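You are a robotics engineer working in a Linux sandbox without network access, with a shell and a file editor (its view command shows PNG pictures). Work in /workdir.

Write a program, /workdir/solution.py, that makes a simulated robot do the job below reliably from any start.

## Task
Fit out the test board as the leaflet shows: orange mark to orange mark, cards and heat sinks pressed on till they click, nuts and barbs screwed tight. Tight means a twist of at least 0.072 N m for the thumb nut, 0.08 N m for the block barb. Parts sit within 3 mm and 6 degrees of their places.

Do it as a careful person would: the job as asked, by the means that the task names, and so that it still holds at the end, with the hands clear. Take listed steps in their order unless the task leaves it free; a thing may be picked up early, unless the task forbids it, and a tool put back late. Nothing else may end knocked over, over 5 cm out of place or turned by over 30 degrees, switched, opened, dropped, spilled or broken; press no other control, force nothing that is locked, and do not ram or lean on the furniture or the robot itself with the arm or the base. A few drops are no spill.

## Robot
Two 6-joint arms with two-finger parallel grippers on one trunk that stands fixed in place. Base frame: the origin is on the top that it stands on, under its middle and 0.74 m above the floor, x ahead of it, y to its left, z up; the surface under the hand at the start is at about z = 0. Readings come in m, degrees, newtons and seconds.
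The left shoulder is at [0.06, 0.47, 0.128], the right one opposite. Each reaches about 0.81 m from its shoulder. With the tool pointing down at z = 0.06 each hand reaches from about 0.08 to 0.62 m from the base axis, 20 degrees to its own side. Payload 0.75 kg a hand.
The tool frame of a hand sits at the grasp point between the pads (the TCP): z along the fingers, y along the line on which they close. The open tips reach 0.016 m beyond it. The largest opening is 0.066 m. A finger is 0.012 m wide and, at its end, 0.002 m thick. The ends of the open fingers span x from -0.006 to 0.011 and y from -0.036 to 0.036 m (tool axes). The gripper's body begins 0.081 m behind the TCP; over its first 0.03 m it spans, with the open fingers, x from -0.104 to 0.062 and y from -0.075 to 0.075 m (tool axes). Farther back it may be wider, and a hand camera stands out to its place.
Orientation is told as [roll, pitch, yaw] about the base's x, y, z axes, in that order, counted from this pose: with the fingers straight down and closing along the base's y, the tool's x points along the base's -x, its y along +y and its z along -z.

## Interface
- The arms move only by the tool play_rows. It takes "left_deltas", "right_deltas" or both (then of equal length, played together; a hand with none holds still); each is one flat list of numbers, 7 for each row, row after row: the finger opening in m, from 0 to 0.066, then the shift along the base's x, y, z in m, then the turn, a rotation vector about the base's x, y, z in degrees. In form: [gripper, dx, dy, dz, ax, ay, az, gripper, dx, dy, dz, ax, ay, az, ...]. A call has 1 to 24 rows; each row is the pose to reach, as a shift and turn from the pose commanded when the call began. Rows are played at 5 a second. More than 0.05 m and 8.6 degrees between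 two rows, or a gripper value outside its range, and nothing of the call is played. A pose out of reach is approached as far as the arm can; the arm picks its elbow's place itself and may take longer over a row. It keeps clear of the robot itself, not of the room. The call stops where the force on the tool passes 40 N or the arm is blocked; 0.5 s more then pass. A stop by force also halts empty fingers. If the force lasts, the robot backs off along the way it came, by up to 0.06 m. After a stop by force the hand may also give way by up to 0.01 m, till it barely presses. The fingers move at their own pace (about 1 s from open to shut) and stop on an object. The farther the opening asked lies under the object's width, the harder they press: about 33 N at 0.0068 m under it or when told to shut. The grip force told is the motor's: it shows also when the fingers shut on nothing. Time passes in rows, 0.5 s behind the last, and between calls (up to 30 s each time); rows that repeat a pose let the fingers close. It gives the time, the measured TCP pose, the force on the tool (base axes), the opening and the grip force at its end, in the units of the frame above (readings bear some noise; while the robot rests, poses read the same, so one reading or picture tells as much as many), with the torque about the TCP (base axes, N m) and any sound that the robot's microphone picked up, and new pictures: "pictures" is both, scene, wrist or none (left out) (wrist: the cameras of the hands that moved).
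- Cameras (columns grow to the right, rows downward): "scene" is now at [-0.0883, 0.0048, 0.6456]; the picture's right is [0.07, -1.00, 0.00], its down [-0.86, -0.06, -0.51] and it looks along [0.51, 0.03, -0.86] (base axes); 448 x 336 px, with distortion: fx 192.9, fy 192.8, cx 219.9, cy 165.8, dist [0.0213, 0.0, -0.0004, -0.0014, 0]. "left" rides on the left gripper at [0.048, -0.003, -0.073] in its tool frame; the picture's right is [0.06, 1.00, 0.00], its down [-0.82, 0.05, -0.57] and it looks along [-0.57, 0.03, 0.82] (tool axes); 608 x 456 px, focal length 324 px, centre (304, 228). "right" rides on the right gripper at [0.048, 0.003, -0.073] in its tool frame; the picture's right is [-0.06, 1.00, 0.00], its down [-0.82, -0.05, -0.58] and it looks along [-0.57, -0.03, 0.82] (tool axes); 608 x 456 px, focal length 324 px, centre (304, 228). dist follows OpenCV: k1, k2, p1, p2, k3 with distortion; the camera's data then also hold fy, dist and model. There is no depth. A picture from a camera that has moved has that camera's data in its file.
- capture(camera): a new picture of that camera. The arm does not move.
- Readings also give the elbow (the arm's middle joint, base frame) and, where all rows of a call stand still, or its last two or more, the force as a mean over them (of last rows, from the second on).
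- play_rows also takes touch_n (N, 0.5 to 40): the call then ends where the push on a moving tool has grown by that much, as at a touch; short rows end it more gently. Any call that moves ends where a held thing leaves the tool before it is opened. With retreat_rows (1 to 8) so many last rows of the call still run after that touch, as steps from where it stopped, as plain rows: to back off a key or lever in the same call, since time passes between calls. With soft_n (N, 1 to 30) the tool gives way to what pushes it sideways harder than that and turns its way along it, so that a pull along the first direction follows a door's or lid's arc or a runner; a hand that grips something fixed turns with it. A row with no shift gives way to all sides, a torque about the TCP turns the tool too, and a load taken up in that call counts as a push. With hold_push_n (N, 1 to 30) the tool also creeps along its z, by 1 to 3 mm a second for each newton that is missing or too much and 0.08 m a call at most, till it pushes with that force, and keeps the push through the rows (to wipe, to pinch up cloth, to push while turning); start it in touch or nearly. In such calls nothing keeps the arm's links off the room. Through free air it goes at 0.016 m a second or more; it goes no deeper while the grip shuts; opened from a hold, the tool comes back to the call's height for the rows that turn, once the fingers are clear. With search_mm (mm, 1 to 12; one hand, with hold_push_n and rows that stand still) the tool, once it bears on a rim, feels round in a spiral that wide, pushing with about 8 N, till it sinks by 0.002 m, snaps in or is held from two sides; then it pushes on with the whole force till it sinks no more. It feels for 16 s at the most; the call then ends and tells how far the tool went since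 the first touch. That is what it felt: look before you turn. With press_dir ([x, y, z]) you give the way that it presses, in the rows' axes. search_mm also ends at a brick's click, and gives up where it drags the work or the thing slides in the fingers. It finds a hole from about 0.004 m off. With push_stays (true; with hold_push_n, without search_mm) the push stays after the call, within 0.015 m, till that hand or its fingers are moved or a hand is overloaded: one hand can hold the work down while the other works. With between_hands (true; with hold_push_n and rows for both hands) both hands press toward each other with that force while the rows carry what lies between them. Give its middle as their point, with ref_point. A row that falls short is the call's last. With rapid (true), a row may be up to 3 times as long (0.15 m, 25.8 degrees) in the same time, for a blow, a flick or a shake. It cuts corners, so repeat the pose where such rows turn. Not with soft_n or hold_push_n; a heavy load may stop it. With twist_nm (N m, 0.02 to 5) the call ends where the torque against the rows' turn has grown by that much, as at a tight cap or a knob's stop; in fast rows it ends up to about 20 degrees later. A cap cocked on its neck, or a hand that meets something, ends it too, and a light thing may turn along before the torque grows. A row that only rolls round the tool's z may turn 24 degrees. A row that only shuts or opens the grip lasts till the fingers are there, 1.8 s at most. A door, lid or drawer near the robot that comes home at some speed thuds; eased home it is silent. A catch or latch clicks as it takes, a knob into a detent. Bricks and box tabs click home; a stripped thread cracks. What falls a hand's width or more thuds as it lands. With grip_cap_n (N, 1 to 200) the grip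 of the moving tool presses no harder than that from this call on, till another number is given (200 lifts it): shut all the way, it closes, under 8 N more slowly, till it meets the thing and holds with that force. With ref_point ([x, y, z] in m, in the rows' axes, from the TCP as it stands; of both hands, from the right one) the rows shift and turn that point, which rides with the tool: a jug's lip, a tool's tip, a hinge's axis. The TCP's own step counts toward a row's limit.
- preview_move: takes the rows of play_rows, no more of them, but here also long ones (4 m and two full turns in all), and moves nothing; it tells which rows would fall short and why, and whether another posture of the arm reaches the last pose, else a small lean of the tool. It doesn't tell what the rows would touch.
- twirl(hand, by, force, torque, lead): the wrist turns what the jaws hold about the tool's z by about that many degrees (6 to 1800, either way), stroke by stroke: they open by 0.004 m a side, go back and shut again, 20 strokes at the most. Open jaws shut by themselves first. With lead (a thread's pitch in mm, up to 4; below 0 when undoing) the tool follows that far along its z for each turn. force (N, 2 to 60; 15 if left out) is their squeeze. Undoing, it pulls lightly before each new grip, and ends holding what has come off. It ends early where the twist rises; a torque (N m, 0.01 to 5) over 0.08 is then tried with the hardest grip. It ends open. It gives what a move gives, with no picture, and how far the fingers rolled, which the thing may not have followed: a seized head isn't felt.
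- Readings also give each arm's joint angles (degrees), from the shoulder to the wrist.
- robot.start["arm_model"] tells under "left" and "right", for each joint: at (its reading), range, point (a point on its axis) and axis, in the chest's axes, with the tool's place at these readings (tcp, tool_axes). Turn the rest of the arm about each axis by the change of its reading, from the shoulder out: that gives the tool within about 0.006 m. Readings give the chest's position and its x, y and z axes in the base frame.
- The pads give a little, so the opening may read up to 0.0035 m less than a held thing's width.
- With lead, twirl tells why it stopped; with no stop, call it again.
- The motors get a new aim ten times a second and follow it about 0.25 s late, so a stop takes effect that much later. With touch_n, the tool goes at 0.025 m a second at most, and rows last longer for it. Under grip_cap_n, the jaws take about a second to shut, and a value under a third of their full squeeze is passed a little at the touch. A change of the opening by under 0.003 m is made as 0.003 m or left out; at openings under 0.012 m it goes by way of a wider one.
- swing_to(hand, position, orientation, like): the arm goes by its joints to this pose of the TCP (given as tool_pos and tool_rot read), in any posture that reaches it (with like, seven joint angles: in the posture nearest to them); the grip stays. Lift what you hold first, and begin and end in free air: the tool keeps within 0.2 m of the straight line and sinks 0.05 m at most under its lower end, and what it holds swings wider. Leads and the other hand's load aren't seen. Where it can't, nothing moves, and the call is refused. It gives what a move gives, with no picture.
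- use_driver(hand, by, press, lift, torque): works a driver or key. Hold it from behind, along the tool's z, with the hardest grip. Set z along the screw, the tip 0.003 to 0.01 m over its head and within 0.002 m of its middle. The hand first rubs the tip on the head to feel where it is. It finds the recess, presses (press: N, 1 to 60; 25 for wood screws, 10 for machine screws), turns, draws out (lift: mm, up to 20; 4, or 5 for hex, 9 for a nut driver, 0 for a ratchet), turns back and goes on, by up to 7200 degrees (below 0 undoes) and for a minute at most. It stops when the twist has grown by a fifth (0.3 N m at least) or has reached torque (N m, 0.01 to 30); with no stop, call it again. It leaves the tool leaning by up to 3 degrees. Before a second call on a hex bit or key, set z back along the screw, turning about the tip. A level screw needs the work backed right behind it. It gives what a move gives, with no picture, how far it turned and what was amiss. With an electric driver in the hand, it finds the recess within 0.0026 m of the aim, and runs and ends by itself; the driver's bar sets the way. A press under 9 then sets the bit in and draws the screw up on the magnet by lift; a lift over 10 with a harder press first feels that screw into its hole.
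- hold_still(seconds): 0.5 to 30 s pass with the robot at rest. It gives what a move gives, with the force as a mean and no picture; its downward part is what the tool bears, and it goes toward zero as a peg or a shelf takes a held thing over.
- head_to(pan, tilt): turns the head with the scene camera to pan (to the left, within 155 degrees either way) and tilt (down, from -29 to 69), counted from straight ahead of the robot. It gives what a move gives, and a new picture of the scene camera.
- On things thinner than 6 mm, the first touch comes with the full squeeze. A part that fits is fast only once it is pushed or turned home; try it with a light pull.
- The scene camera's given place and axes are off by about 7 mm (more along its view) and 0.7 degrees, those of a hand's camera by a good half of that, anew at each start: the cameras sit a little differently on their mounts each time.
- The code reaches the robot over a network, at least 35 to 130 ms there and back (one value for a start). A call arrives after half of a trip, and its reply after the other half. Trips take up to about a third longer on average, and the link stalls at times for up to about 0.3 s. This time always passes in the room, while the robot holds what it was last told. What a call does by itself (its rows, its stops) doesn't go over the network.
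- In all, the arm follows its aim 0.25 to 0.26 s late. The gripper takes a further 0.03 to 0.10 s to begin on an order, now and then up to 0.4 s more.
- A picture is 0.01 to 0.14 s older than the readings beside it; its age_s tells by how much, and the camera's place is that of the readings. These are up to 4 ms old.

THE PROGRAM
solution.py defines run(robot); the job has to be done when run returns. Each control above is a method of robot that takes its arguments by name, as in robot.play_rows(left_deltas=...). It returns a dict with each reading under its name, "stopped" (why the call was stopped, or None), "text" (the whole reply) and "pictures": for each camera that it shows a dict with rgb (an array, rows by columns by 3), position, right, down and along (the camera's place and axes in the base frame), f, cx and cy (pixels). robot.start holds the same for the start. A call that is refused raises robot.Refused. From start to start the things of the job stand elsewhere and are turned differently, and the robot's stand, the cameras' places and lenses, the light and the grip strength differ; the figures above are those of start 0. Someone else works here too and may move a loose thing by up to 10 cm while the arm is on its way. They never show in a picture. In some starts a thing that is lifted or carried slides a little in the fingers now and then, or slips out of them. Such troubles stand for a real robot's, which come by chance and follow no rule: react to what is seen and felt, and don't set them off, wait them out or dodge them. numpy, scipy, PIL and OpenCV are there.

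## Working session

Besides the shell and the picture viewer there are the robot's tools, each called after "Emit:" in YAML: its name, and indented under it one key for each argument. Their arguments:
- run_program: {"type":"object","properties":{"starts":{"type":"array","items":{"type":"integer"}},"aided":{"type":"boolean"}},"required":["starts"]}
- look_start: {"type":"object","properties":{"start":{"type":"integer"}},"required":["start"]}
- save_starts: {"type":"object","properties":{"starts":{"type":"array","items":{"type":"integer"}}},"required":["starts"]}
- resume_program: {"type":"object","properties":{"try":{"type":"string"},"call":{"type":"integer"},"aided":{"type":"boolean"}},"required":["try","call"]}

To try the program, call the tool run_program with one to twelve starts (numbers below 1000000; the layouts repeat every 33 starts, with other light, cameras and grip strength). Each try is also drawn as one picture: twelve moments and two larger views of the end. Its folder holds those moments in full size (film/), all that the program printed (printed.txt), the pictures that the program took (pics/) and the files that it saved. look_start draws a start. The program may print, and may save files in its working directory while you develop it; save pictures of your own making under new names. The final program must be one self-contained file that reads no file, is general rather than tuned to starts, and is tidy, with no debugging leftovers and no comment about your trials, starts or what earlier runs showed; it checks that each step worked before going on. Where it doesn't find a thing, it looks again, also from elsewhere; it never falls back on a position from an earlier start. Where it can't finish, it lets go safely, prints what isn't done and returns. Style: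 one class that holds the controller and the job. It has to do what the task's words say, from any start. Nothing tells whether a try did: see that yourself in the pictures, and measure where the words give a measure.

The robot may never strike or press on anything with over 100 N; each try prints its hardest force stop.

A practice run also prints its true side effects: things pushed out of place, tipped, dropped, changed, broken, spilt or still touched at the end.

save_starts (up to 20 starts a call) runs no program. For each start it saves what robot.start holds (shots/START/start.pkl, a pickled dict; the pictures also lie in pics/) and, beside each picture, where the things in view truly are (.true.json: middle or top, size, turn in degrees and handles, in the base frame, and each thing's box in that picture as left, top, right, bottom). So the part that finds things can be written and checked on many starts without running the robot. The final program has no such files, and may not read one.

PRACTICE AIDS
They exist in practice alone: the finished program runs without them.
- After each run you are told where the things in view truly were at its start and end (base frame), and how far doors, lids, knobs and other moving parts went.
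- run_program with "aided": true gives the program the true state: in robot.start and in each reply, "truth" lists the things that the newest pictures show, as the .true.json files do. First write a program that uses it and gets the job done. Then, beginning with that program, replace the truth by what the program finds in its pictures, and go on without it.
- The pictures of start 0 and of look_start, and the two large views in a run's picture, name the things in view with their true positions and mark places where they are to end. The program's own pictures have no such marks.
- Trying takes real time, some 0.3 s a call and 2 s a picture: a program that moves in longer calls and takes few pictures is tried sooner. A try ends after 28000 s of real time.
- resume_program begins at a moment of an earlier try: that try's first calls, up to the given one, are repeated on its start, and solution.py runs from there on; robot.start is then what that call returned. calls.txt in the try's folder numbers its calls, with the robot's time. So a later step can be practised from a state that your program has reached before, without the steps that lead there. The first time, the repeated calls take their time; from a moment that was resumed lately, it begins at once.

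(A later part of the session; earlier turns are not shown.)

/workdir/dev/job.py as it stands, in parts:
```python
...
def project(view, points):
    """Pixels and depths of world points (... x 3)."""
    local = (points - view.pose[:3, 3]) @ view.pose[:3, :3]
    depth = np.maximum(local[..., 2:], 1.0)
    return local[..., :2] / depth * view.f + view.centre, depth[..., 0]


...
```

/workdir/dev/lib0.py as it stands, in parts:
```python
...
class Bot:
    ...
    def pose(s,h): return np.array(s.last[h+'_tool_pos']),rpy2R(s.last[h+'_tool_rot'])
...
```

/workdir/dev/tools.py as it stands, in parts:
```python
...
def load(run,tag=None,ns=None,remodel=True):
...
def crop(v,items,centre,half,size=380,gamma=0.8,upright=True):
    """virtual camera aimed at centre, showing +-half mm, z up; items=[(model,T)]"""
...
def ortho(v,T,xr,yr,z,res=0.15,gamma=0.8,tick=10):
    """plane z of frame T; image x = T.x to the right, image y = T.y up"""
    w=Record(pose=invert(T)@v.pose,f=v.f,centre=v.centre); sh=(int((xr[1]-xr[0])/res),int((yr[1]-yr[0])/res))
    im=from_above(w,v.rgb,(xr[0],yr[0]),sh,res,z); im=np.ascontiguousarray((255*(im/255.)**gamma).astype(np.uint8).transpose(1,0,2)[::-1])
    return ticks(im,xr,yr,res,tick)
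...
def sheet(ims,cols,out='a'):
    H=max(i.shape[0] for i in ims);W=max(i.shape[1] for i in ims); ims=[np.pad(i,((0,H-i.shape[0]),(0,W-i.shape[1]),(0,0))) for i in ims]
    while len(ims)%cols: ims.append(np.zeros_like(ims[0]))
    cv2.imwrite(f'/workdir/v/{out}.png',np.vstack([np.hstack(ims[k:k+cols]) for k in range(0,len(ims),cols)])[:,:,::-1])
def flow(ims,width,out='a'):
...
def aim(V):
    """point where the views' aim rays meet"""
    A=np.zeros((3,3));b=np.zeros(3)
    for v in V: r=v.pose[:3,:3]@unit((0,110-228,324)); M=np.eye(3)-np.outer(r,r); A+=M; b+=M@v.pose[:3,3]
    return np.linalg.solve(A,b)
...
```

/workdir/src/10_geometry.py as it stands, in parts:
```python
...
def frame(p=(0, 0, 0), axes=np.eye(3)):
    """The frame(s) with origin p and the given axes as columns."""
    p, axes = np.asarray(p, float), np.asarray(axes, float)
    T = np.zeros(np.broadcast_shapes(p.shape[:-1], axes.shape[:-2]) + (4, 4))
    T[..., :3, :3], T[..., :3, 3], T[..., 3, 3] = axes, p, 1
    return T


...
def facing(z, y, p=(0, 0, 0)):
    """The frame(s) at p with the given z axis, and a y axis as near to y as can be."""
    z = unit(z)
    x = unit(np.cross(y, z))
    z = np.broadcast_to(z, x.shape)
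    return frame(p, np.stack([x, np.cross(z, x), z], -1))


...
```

View /workdir/v/a.png

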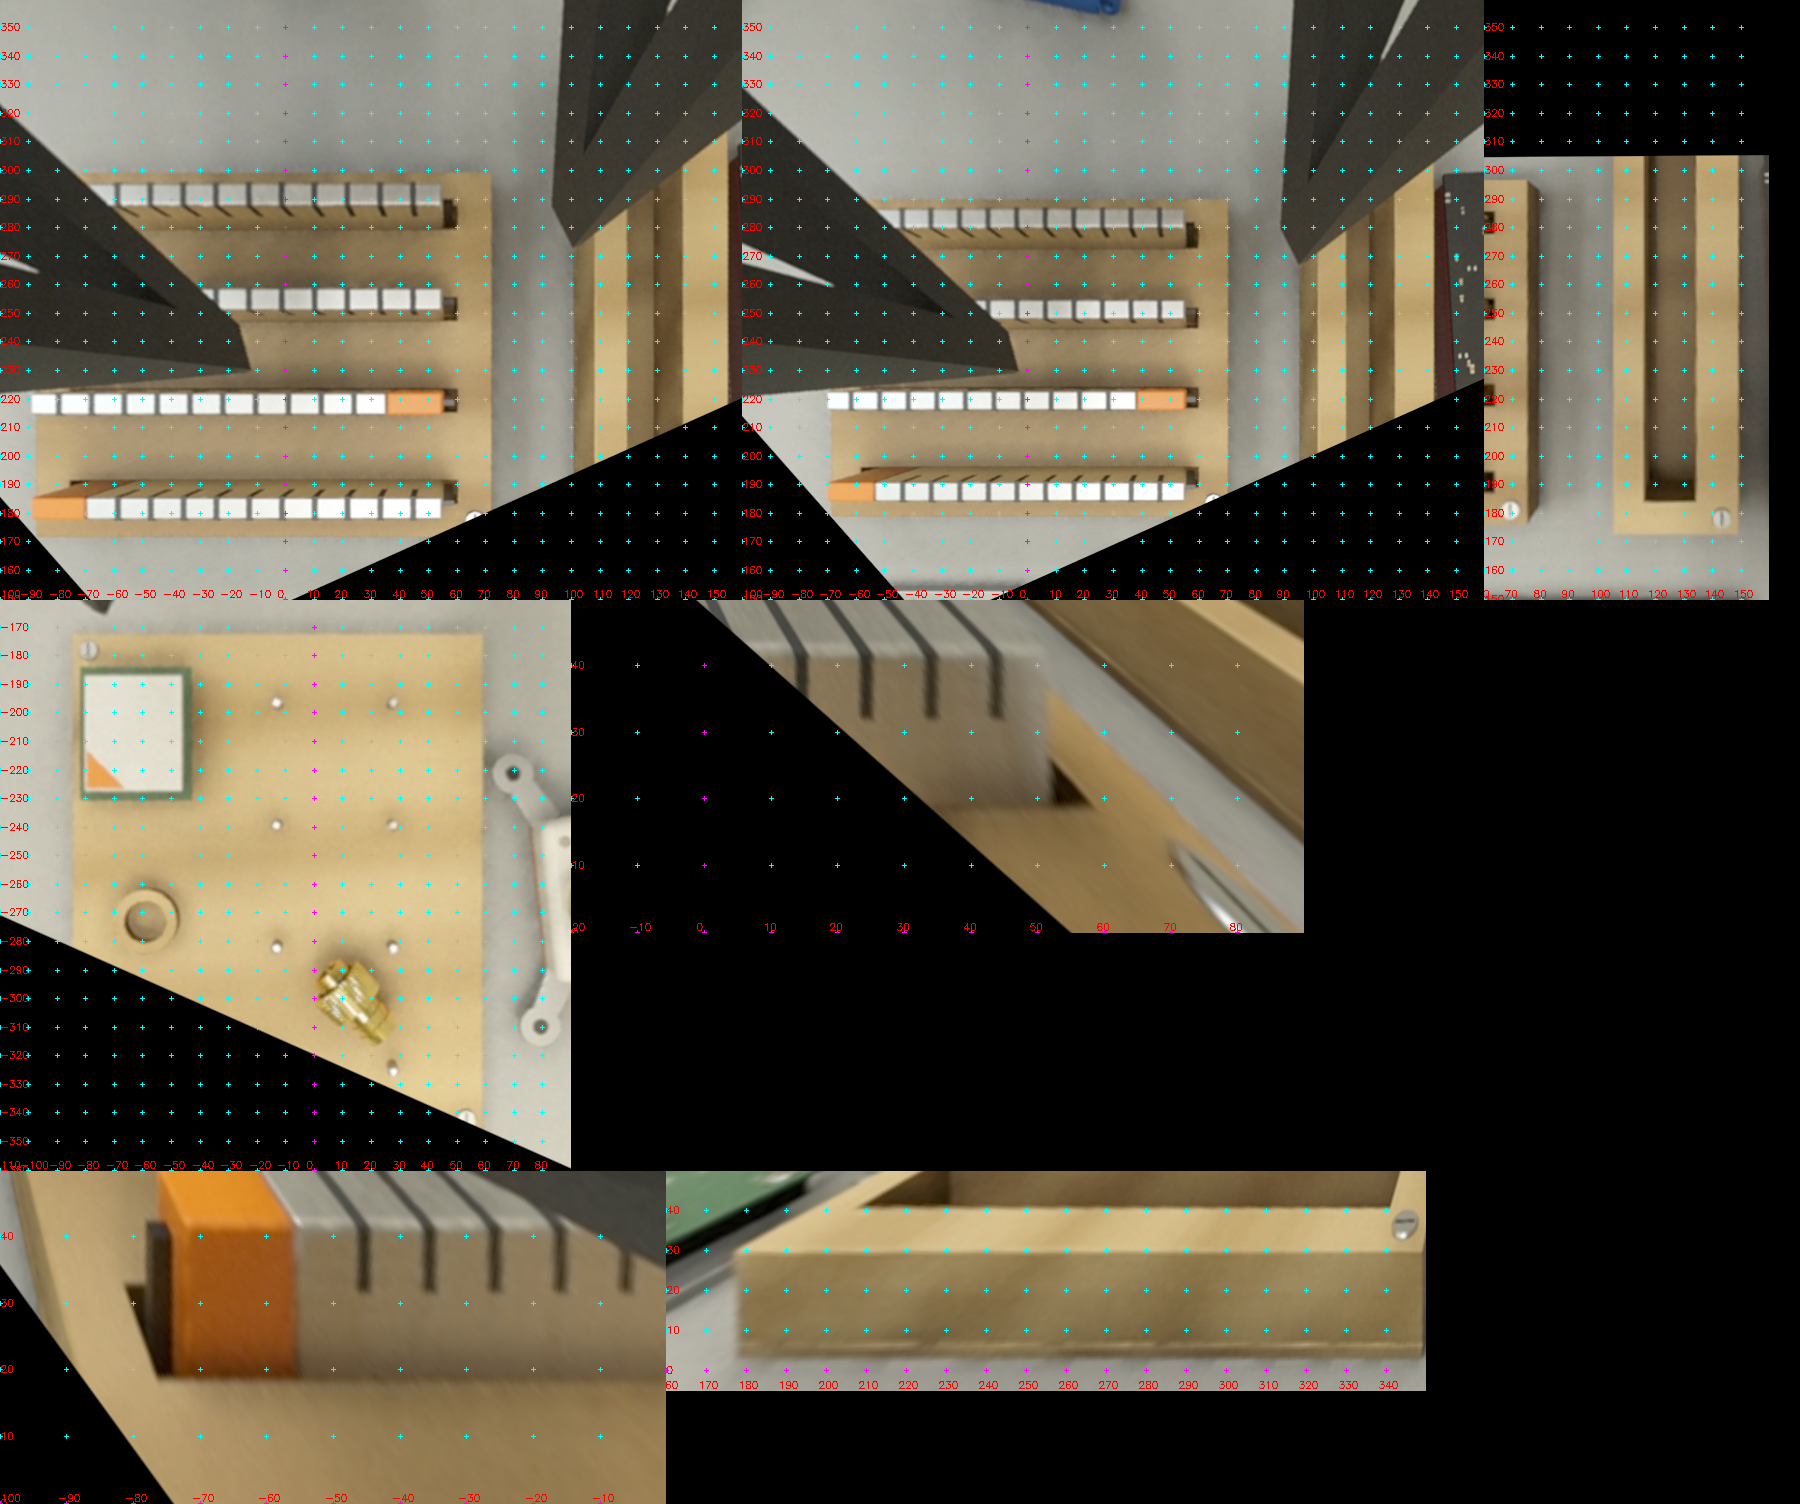

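```bash
cd /workdir/dev && cat > m8.py <<'E'
from tools import *
import json
ims=[]
for s in (0,5,23,4):
    S=pickle.load(open(f'/workdir/shots/{s}/start.pkl','rb')); P=S['pictures']['scene']
    tr=json.load(open(f'/workdir/shots/{s}/pics/000_scene.true.json'))['things']
    st=[t['centre'] for t in tr if t['name']=='memory stick']; print(s,st)
    ims.append(cv2.resize((255*(P['rgb']/255.)**0.7).astype(np.uint8),None,fx=2,fy=2,interpolation=cv2.INTER_CUBIC))
sheet(ims,2)
V,st=load('011_start0'); V4,_=load('011_start4'); V3,_=load('011_start33'); I=np.eye(4)
# views that see the left wall foot
for v in V+V3+V4:
    px,d=project(v,np.array([[0,650,0],[-300,0,0],[-244,444,0],[230,0,0],[-350,200,0]],float)); ok=(px>0).all(1)&(px[:,0]<608)&(px[:,1]<200)&(d>50)
    if ok.any(): print(v.run,v.n,v.tag,ok.astype(int),v.pose[:3,3])
E
python3 m8.py
```

```text
0 [[0.295, 0.308, 0.022], [0.295, 0.276, 0.022], [0.295, 0.244, 0.022], [0.295, 0.212, 0.022]]
5 [[0.295, 0.258, 0.022], [0.295, 0.226, 0.022], [0.295, 0.194, 0.022]]
23 [[0.295, 0.508, 0.022], [0.295, 0.476, 0.022], [0.295, 0.444, 0.022], [0.295, 0.412, 0.022]]
4 [[0.295, 0.308, 0.022], [0.295, 0.276, 0.022], [0.295, 0.244, 0.022], [0.295, 0.212, 0.022]]
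011_start0 12 cal [0 0 0 1 0] [-100.58  172.43  207.52]
011_start0 16 cal [0 1 0 0 0] [215.05  86.88 212.21]
011_start0 18 cal [0 0 0 1 0] [203.42  34.4  220.93]
011_start0 45 cal [1 0 0 0 0] [ -53.43 -185.69  258.82]
011_start0 53 cal [0 1 0 0 0] [  76.09 -169.99  231.87]
011_start0 55 cal [0 0 0 1 0] [  82.46 -166.31  229.15]
011_start0 94 stud [0 0 0 1 0] [-39.78 125.31 125.7 ]
011_start0 96 stud [0 0 0 1 0] [-41.32 -46.1  116.8 ]
011_start0 100 post [0 0 0 1 0] [  7.84  -6.   117.33]
011_start0 102 post [0 0 0 1 0] [ 10.15 176.65 124.2 ]
011_start0 120 slot [0 0 0 1 0] [ 45.35 -57.08 120.99]
011_start0 124 slot [0 0 0 1 0] [ 44.22  93.27 122.94]
011_start0 138 mem_near [0 0 1 0 0] [-103.34  -12.72  133.22]
011_start0 148 mem_far [0 1 0 0 0] [161.36 176.05 106.78]
011_start0 156 rack_near [0 1 0 0 0] [ 35.02 254.35 142.73]
011_start0 158 rack_near [0 0 0 0 1] [ 16.94 165.22 127.93]
011_start0 168 rack_far [0 0 0 0 1] [135.91 320.66 115.26]
011_start0 170 holder [0 0 0 1 0] [ 13.19 366.99 132.67]
011_start0 185 tray [0 1 0 0 1] [ 130.5  -397.71  163.85]
011_start0 189 post2 [0 0 0 0 1] [ 161.01 -174.91  143.34]
011_start0 191 post2 [0 0 0 1 0] [  -7.62 -161.05  147.19]
011_start0 193 post2 [0 0 0 1 0] [-25.98  22.6  145.31]
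011_start0 195 post2 [0 0 0 1 0] [103.79 -43.14 206.08]
011_start33 16 cal [0 0 0 1 0] [ -1.74  11.17 223.44]
011_start33 45 cal [0 0 0 1 0] [  11.88 -154.98  289.05]
011_start33 51 cal [0 1 0 0 0] [  70.41 -172.28  235.55]
011_start33 53 cal [0 1 0 0 0] [106.98 -11.44 198.33]
011_start33 55 cal [0 0 0 1 0] [-29.73  57.   211.45]
011_start33 111 block barb [0 0 0 1 0] [  27.   -409.18  101.74]
011_start33 121 water block [0 0 0 1 0] [  84.21 -385.55  123.69]
011_start33 127 water block [1 0 0 0 0] [ 174.88 -376.7   119.35]
011_start33 139 thumb nut [0 1 0 0 0] [-133.01 -317.17   84.99]
011_start33 153 processor [0 1 0 0 0] [  34.72 -215.23  126.51]
011_start33 170 long heat sink [0 1 0 0 0] [-203.77  272.19  127.29]
011_start33 172 long heat sink [0 0 0 0 1] [-102.71  156.15  120.31]
011_start33 176 long heat sink [0 1 0 0 1] [-131.34  241.81  101.93]
011_start33 194 narrow heat sink [1 0 0 0 0] [-80.65 319.24  85.19]
011_start4 12 cal [0 0 0 1 0] [ -9.39  10.69 226.51]
011_start4 45 cal [0 0 0 1 0] [   3.33 -160.49  275.43]
011_start4 51 cal [0 1 0 0 1] [  91.6  -181.31  239.14]
011_start4 53 cal [1 0 0 0 0] [-134.59 -167.66  197.06]
011_start4 55 cal [0 1 0 0 0] [109.13 -72.12 209.32]
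011_start4 57 cal [0 1 0 0 1] [ 109.76 -129.28  220.17]
011_start4 120 water block [0 0 0 1 0] [ 197.52 -363.07  134.1 ]
011_start4 126 water block [0 0 0 1 0] [  48.26 -333.11  101.77]
011_start4 140 processor [0 1 0 0 0] [  68.07 -213.88  123.46]
011_start4 149 leaflet [0 0 0 1 0] [269.8  201.51 253.76]
011_start4 167 long heat sink [1 0 1 0 0] [148.36 329.19  99.2 ]
011_start4 177 long heat sink [1 0 0 0 0] [-53.04 339.32  94.56]
011_start4 187 narrow heat sink [0 0 1 0 0] [ 29.74 562.26  73.21]
```

View /workdir/v/a.png

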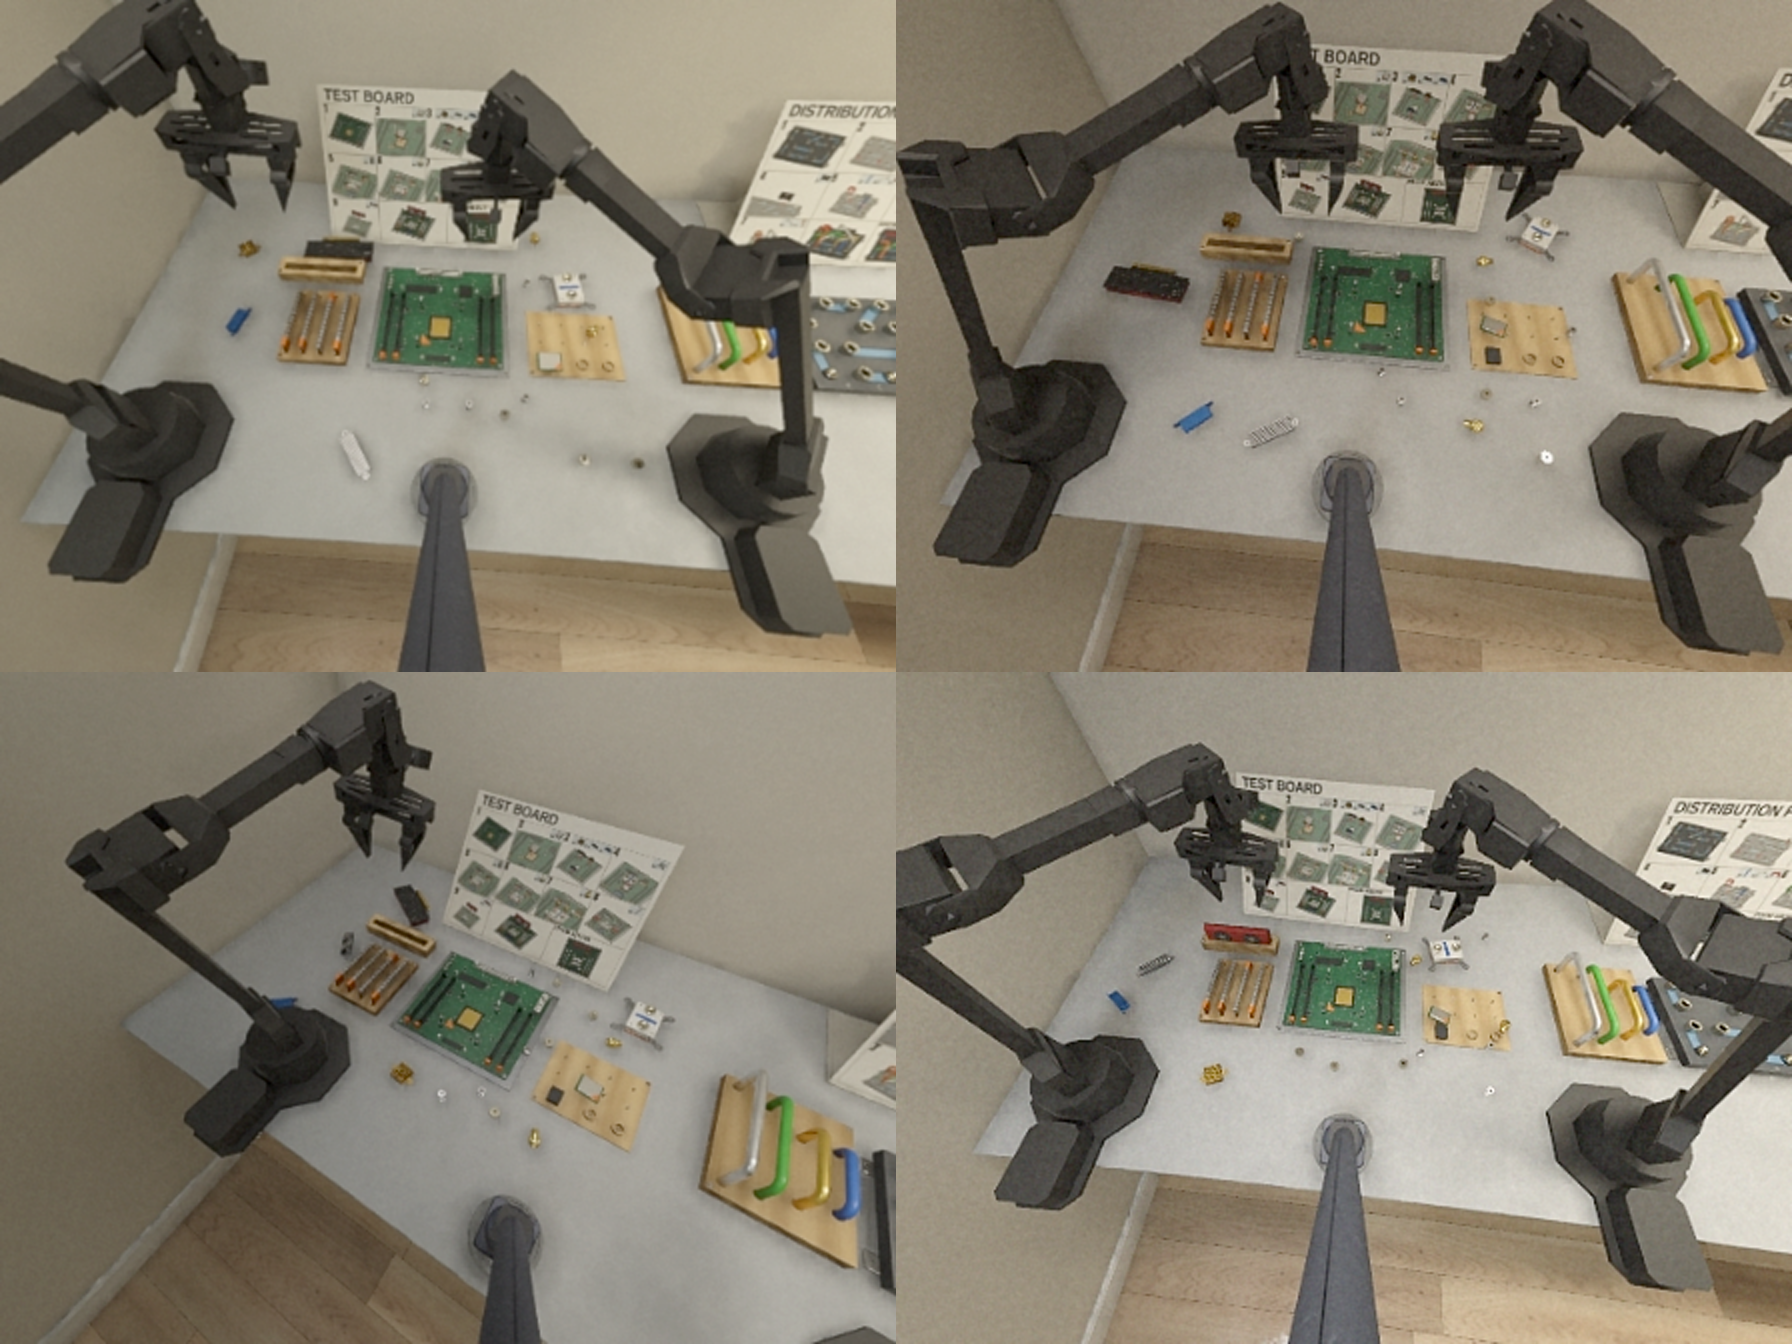

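```bash
cd /workdir/dev && cat > m8.py <<'E'
from tools import *
import json
ims=[]; I=np.eye(4)
for s,dy in ((0,0),(23,200)):
    S=pickle.load(open(f'/workdir/shots/{s}/start.pkl','rb')); P=S['pictures']['scene']
    K=np.array([[P['f'],0,P['cx']-.5],[0,P['fy'],P['cy']-.5],[0,0,1]]); rgb=cv2.undistort(np.ascontiguousarray(P['rgb']),K,np.array(P['dist']))
    v=Record(rgb=rgb,pose=frame((-304,-26-dy,0))@facing(P['along'],P['down'],1000*np.array(P['position'])),f=P['f'],centre=K[:2,2])
    ims.append(ortho(v,I,(-460,500),(-750,700),0,1.1,0.7,50))
sheet(ims,2)
V,st=load('011_start0'); V4,_=load('011_start4'); V3,_=load('011_start33')
g=lambda V,n:[v for v in V if v.n==n][0]
flow([ortho(g(V3,194),I,(-200,450),(400,700),0,1,0.7,50),ortho(g(V4,167),I,(-400,250),(300,700),0,1,0.7,50),ortho(g(V,197),I,(-350,200),(-700,-350),15,1,0.7,50),ortho(g(V,199),I,(-350,200),(-700,-350),0,1,0.7,50),ortho(g(V,195),I,(100,350),(-300,100),0,1,0.7,50),ortho(g(V,172),I,(100,350),(50,350),0,1,0.7,50),g(V3,170).rgb,g(V4,149).rgb,g(V4,187).rgb],1850,'b')
E
python3 m8.py
```

```text
(no output)
```

View /workdir/v/a.png

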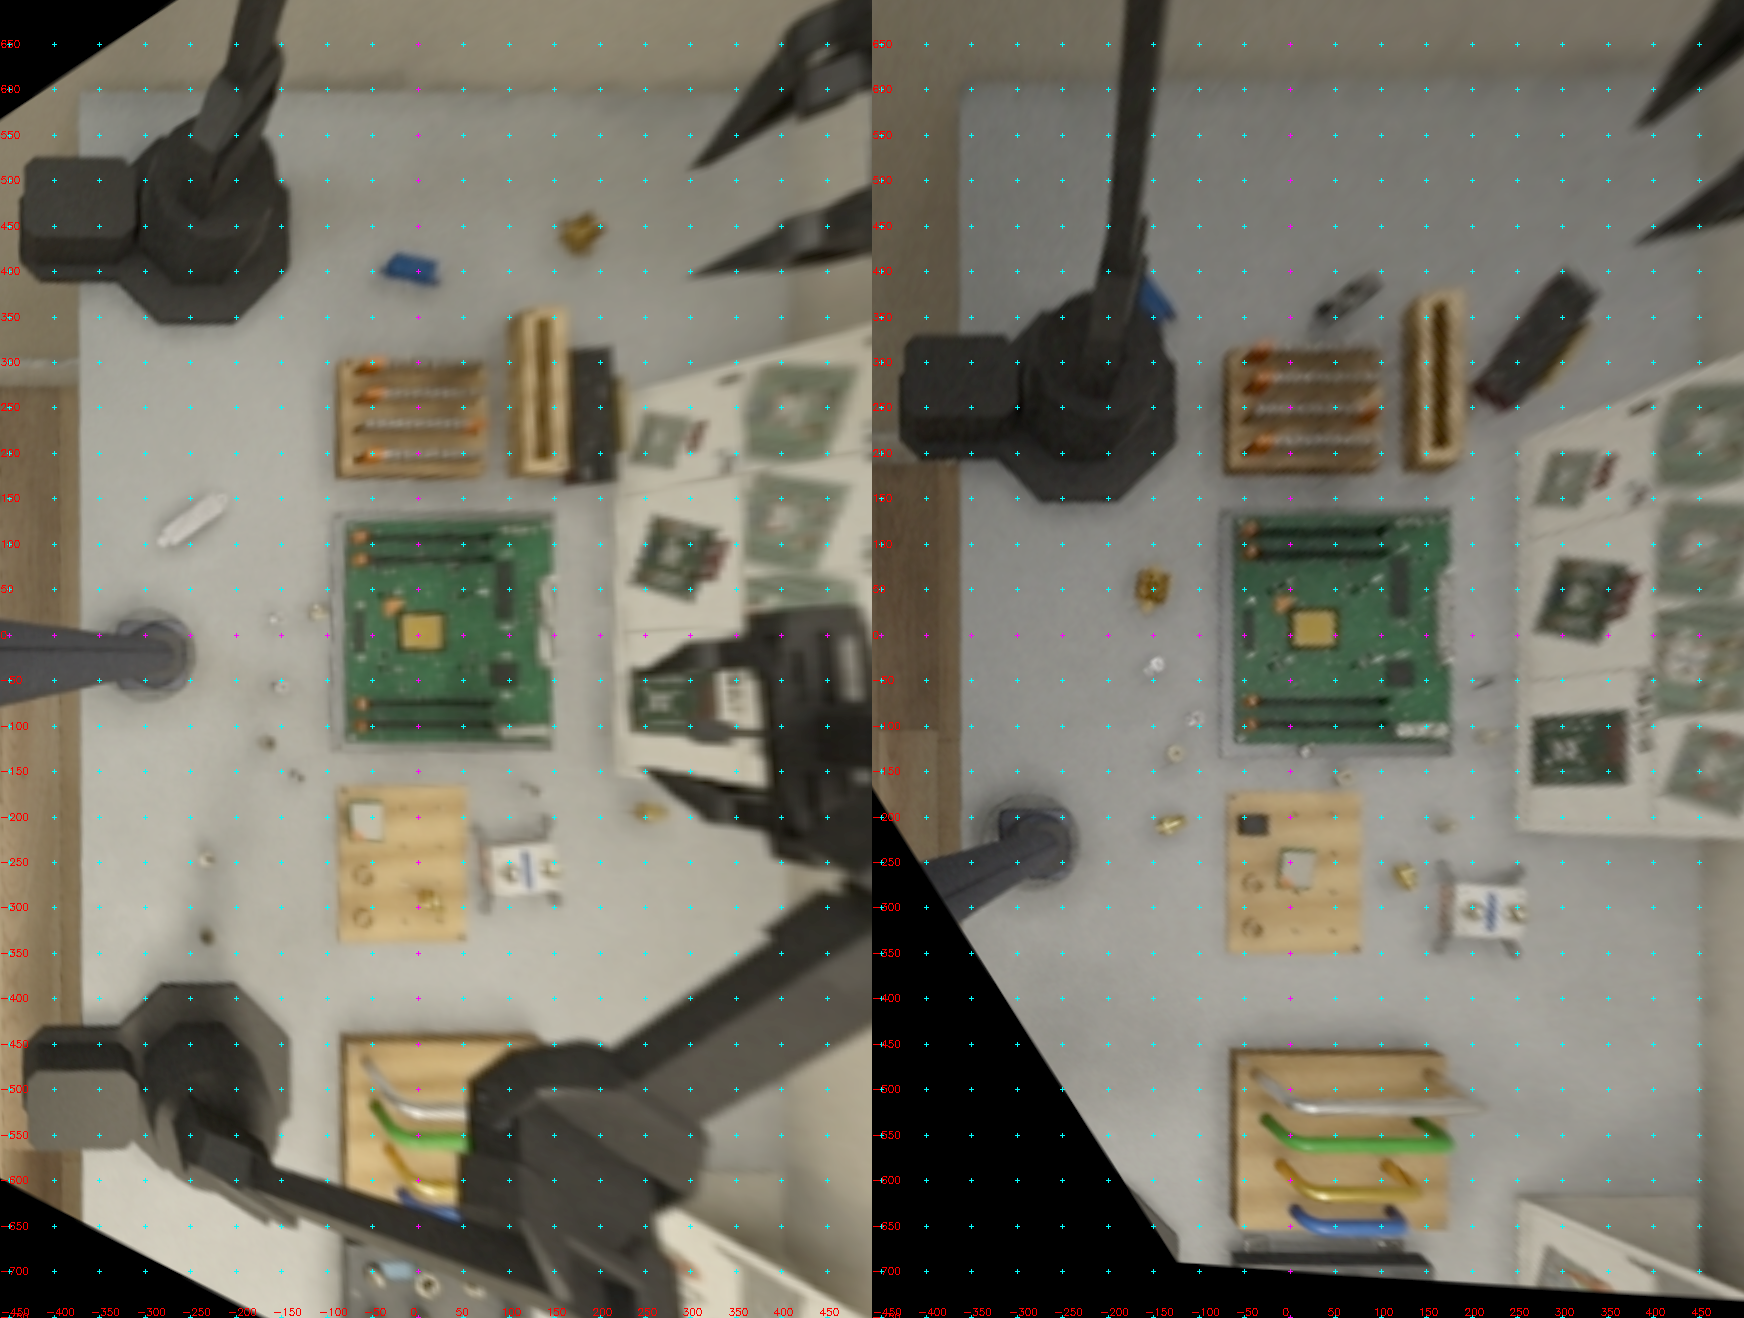

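View /workdir/v/b.png

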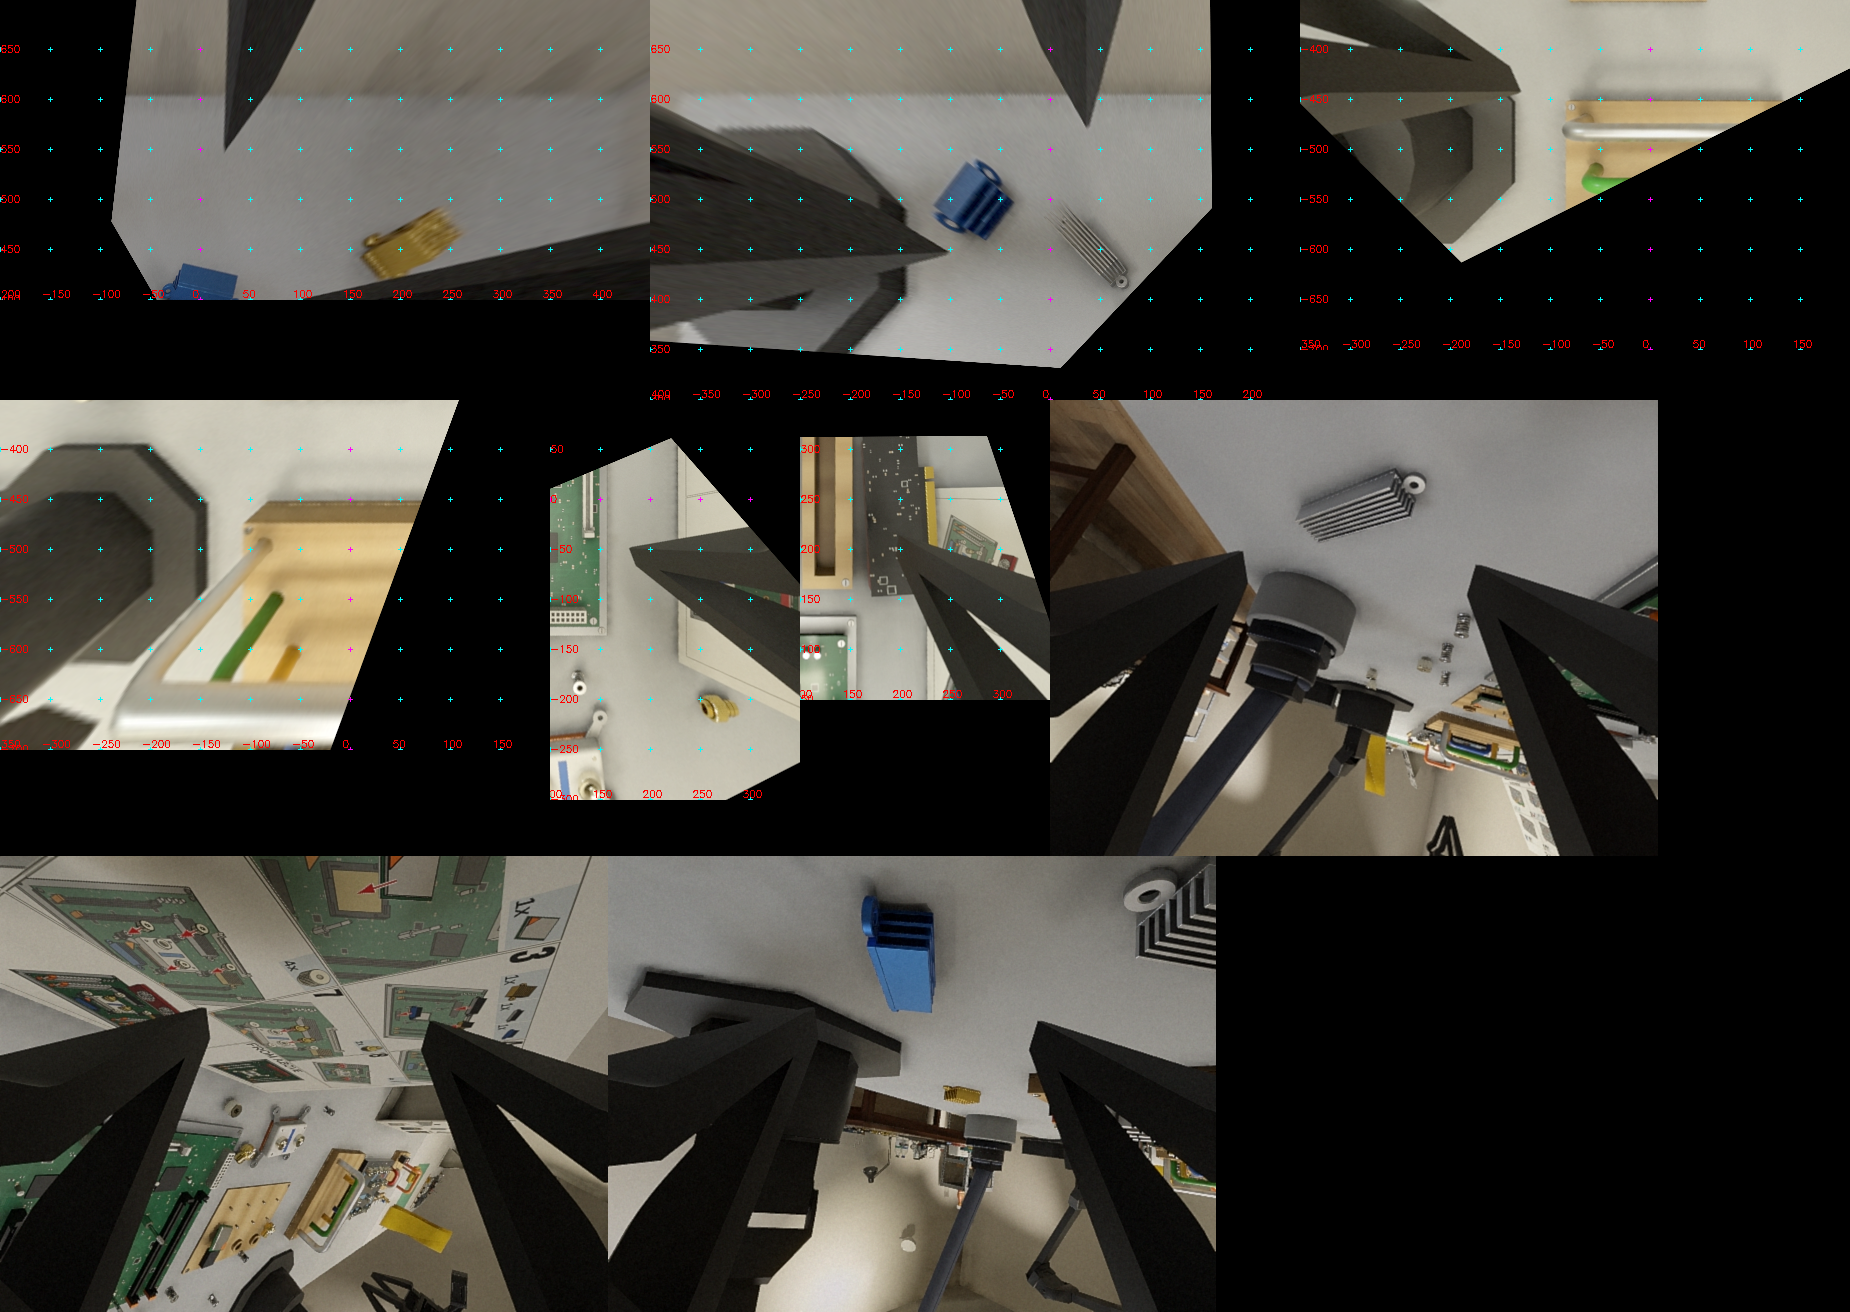

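```bash
cd /workdir/dev && cat > m9.py <<'E'
from tools import *
import json,collections
rows=collections.defaultdict(list)
for s in range(33):
    T={}
    for c in ('scene','left','right'):
        for t in json.load(open(f'/workdir/shots/{s}/pics/000_{c}.true.json'))['things']: T[(t['name'],*t['centre'])]=t
    st=[k[1:] for k in T if k[0]=='memory stick']
    dx=round(st[0][0]-.295,3); dy=[d for d in (0,-.05,.05,.1,.2) if all(min(abs(y-d-Y) for Y in (.308,.276,.244,.212))<.002 for x,y,z in st)]
    o=np.array([.304+dx,.026+dy[0],0]); 
    f=lambda n:[(np.round((np.array(k[1:])-o)*1000).astype(int).tolist(),t['yaw'],t['tilt'],t['size']) for k,t in T.items() if k[0]==n]
    print(s,dx,dy,'leaf',f('leaflet'),'card',[c[:3] for c in f('graphics card')],'cpu',[c[:3] for c in f('processor')], sorted({k[0] for k in T}-{'processor','water block','mounting spring','narrow heat sink','long heat sink','square heat sink','thumb nut','block barb','memory stick','leaflet','graphics card'}))
    for k,t in T.items(): rows[k[0]].append([*((np.array(k[1:])-o)*1000),t['yaw'],t['tilt'],s])
pickle.dump(dict(rows),open('/workdir/dev/places.pkl','wb'))
for n in ('thumb nut','mounting spring','block barb','narrow heat sink','long heat sink','square heat sink','water block'):
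    A=np.array(rows[n]); print(n,len(A),'x',A[:,0].min(),A[:,0].max(),'y',A[:,1].min(),A[:,1].max(),collections.Counter((int(round(a[2])),int(a[4])) for a in A))
E
python3 m9.py
```

```text
0 0.0 [0] leaf [] card [] cpu [([-61, -209, 16], 0.0, 0)] []
1 0.0 [0] leaf [] card [] cpu [([-62, -235, 12], 0.0, 16)] []
2 0.0 [0.1] leaf [] card [] cpu [([-30, -249, 13], -5.0, 13)] []
3 -0.05 [0] leaf [] card [] cpu [([-17, -213, 11], 2.0, 11)] []
4 0.0 [0] leaf [([316, 65, 133], -92.0, 0, [0.42, 0.193, 0.265])] card [([123, 259, 36], -90.0, 4)] cpu [([-23, -206, 14], -18.0, 18)] []
5 0.0 [-0.05] leaf [] card [] cpu [([-1, -215, 10], -19.0, 11)] []
6 0.0 [0] leaf [] card [] cpu [([-7, -222, 10], 21.0, 13)] []
7 -0.05 [0] leaf [] card [] cpu [([-21, -231, 11], 3.0, 13)] []
8 -0.05 [0.05] leaf [] card [] cpu [([-60, -242, 15], 7.0, 4)] []
9 -0.05 [-0.05] leaf [] card [] cpu [([19, -211, 11], 5.0, 12)] []
10 0.0 [0.05] leaf [] card [] cpu [([-62, -201, 16], -1.0, 0)] []
11 0.0 [0] leaf [([330, 18, 133], -91.0, 0, [0.42, 0.193, 0.265])] card [([195, 218, 8], 68.0, 90)] cpu [([-45, -232, 13], 28.0, 18)] []
12 0.0 [0] leaf [] card [] cpu [([-61, -250, 10], 13.0, 11)] []
13 0.0 [0] leaf [] card [] cpu [([-62, -258, 12], 15.0, 14)] []
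14 0.0 [0] leaf [] card [] cpu [([18, -201, 11], -6.0, 16)] []
15 0.0 [0] leaf [] card [] cpu [([-19, -209, 11], 4.0, 13)] []
16 0.0 [0] leaf [] card [] cpu [([3, -259, 6], -16.0, 0)] []
17 0.0 [0] leaf [] card [] cpu [([-51, -255, 11], -17.0, 12)] []
18 0.0 [0.05] leaf [] card [] cpu [([13, -221, 10], -8.0, 12)] []
19 0.0 [0] leaf [] card [] cpu [([19, -217, 12], -11.0, 14)] []
20 0.0 [0] leaf [] card [] cpu [([-60, -234, 13], 3.0, 16)] []
21 0.0 [0] leaf [] card [] cpu [([16, -232, 11], 6.0, 16)] []
22 0.0 [0.05] leaf [] card [] cpu [([-49, -254, 11], -14.0, 11)] []
23 0.0 [0.2] leaf [] card [([244, 302, 8], -126.0, 90)] cpu [([-15, -257, 10], -2.0, 11)] []
24 -0.05 [0.05] leaf [] card [] cpu [([11, -213, 10], -18.0, 10)] []
25 0.0 [0.1] leaf [] card [] cpu [([-61, -209, 16], 0.0, 0)] []
26 0.0 [0.2] leaf [] card [([123, 259, 36], -90.0, 4)] cpu [([-63, -221, 16], -4.0, 0)] []
27 -0.05 [-0.05] leaf [] card [] cpu [([-23, -232, 11], 5.0, 16)] []
28 -0.05 [-0.05] leaf [] card [] cpu [([-62, -247, 10], -8.0, 10)] []
29 -0.05 [0.05] leaf [] card [] cpu [([-1, -243, 10], -5.0, 13)] []
30 -0.05 [-0.05] leaf [] card [] cpu [([-61, -209, 16], 0.0, 0)] []
31 -0.05 [-0.05] leaf [] card [] cpu [([-10, -205, 12], -5.0, 15)] []
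32 0.0 [0] leaf [] card [] cpu [([-61, -209, 16], 0.0, 0)] []
thumb nut 129 x -268.0 201.0 y -411.0 162.0 Counter({(8, 0): 104, (12, 0): 14, (8, 90): 7, (13, 0): 4})
mounting spring 79 x -291.0 248.0 y -403.0 33.0 Counter({(9, 0): 57, (13, 0): 11, (6, 90): 6, (14, 0): 5})
block barb 66 x -276.99999999999994 259.99999999999994 y -363.00000000000006 44.000000000000014 Counter({(10, 90): 56, (14, 90): 5, (10, 87): 1, (12, 114): 1, (14, 0): 1, (10, 88): 1, (13, 118): 1})
narrow heat sink 33 x -230.0 284.0 y 8.000000000000007 498.0 Counter({(7, 90): 33})
long heat sink 33 x -249.0 318.0 y 123.0 488.0 Counter({(7, 0): 33})
square heat sink 33 x -275.99999999999994 235.00000000000003 y 48.000000000000014 442.99999999999994 Counter({(8, 0): 33})
water block 33 x -213.0 269.99999999999994 y -329.0 -150.0 Counter({(14, 0): 33})
```

```bash
cd /workdir/dev && cat > m10.py <<'E'
from tools import *
ims=[]
for run,tags in (('011_start33',['block barb','thumb nut','mounting spring','narrow heat sink','square heat sink','long heat sink','water block']),):
  for tag in tags:
    V,st=load(run,tag); 
    for k in range(0,len(V),6):
        W=V[k:k+6]; c=aim(W); print(tag,c,[v.n for v in W])
        ims+=[crop(v,[],c,{'water block':65,'long heat sink':50,'narrow heat sink':40,'square heat sink':33}.get(tag,20),225,0.7) for v in W[:4]]
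sheet(ims,8)
E
python3 m10.py
```

```text
block barb [  15.82 -298.65   14.9 ] [107, 109, 111, 113, 115, 117]
thumb nut [-231.64 -250.24    8.57] [131, 133, 135, 137, 139, 141]
mounting spring [ 127.97 -174.91    8.39] [155, 157, 159, 161, 163, 165]
narrow heat sink [ -2.6  403.72   8.64] [192, 194, 196, 198, 200, 202]
square heat sink [185.83 443.92   6.2 ] [204, 206, 208, 210, 212, 214]
long heat sink [-243.3   127.61    8.87] [168, 170, 172, 174, 176, 178]
water block [ 115.22 -260.78   13.96] [119, 121, 123, 125, 127, 129]
```

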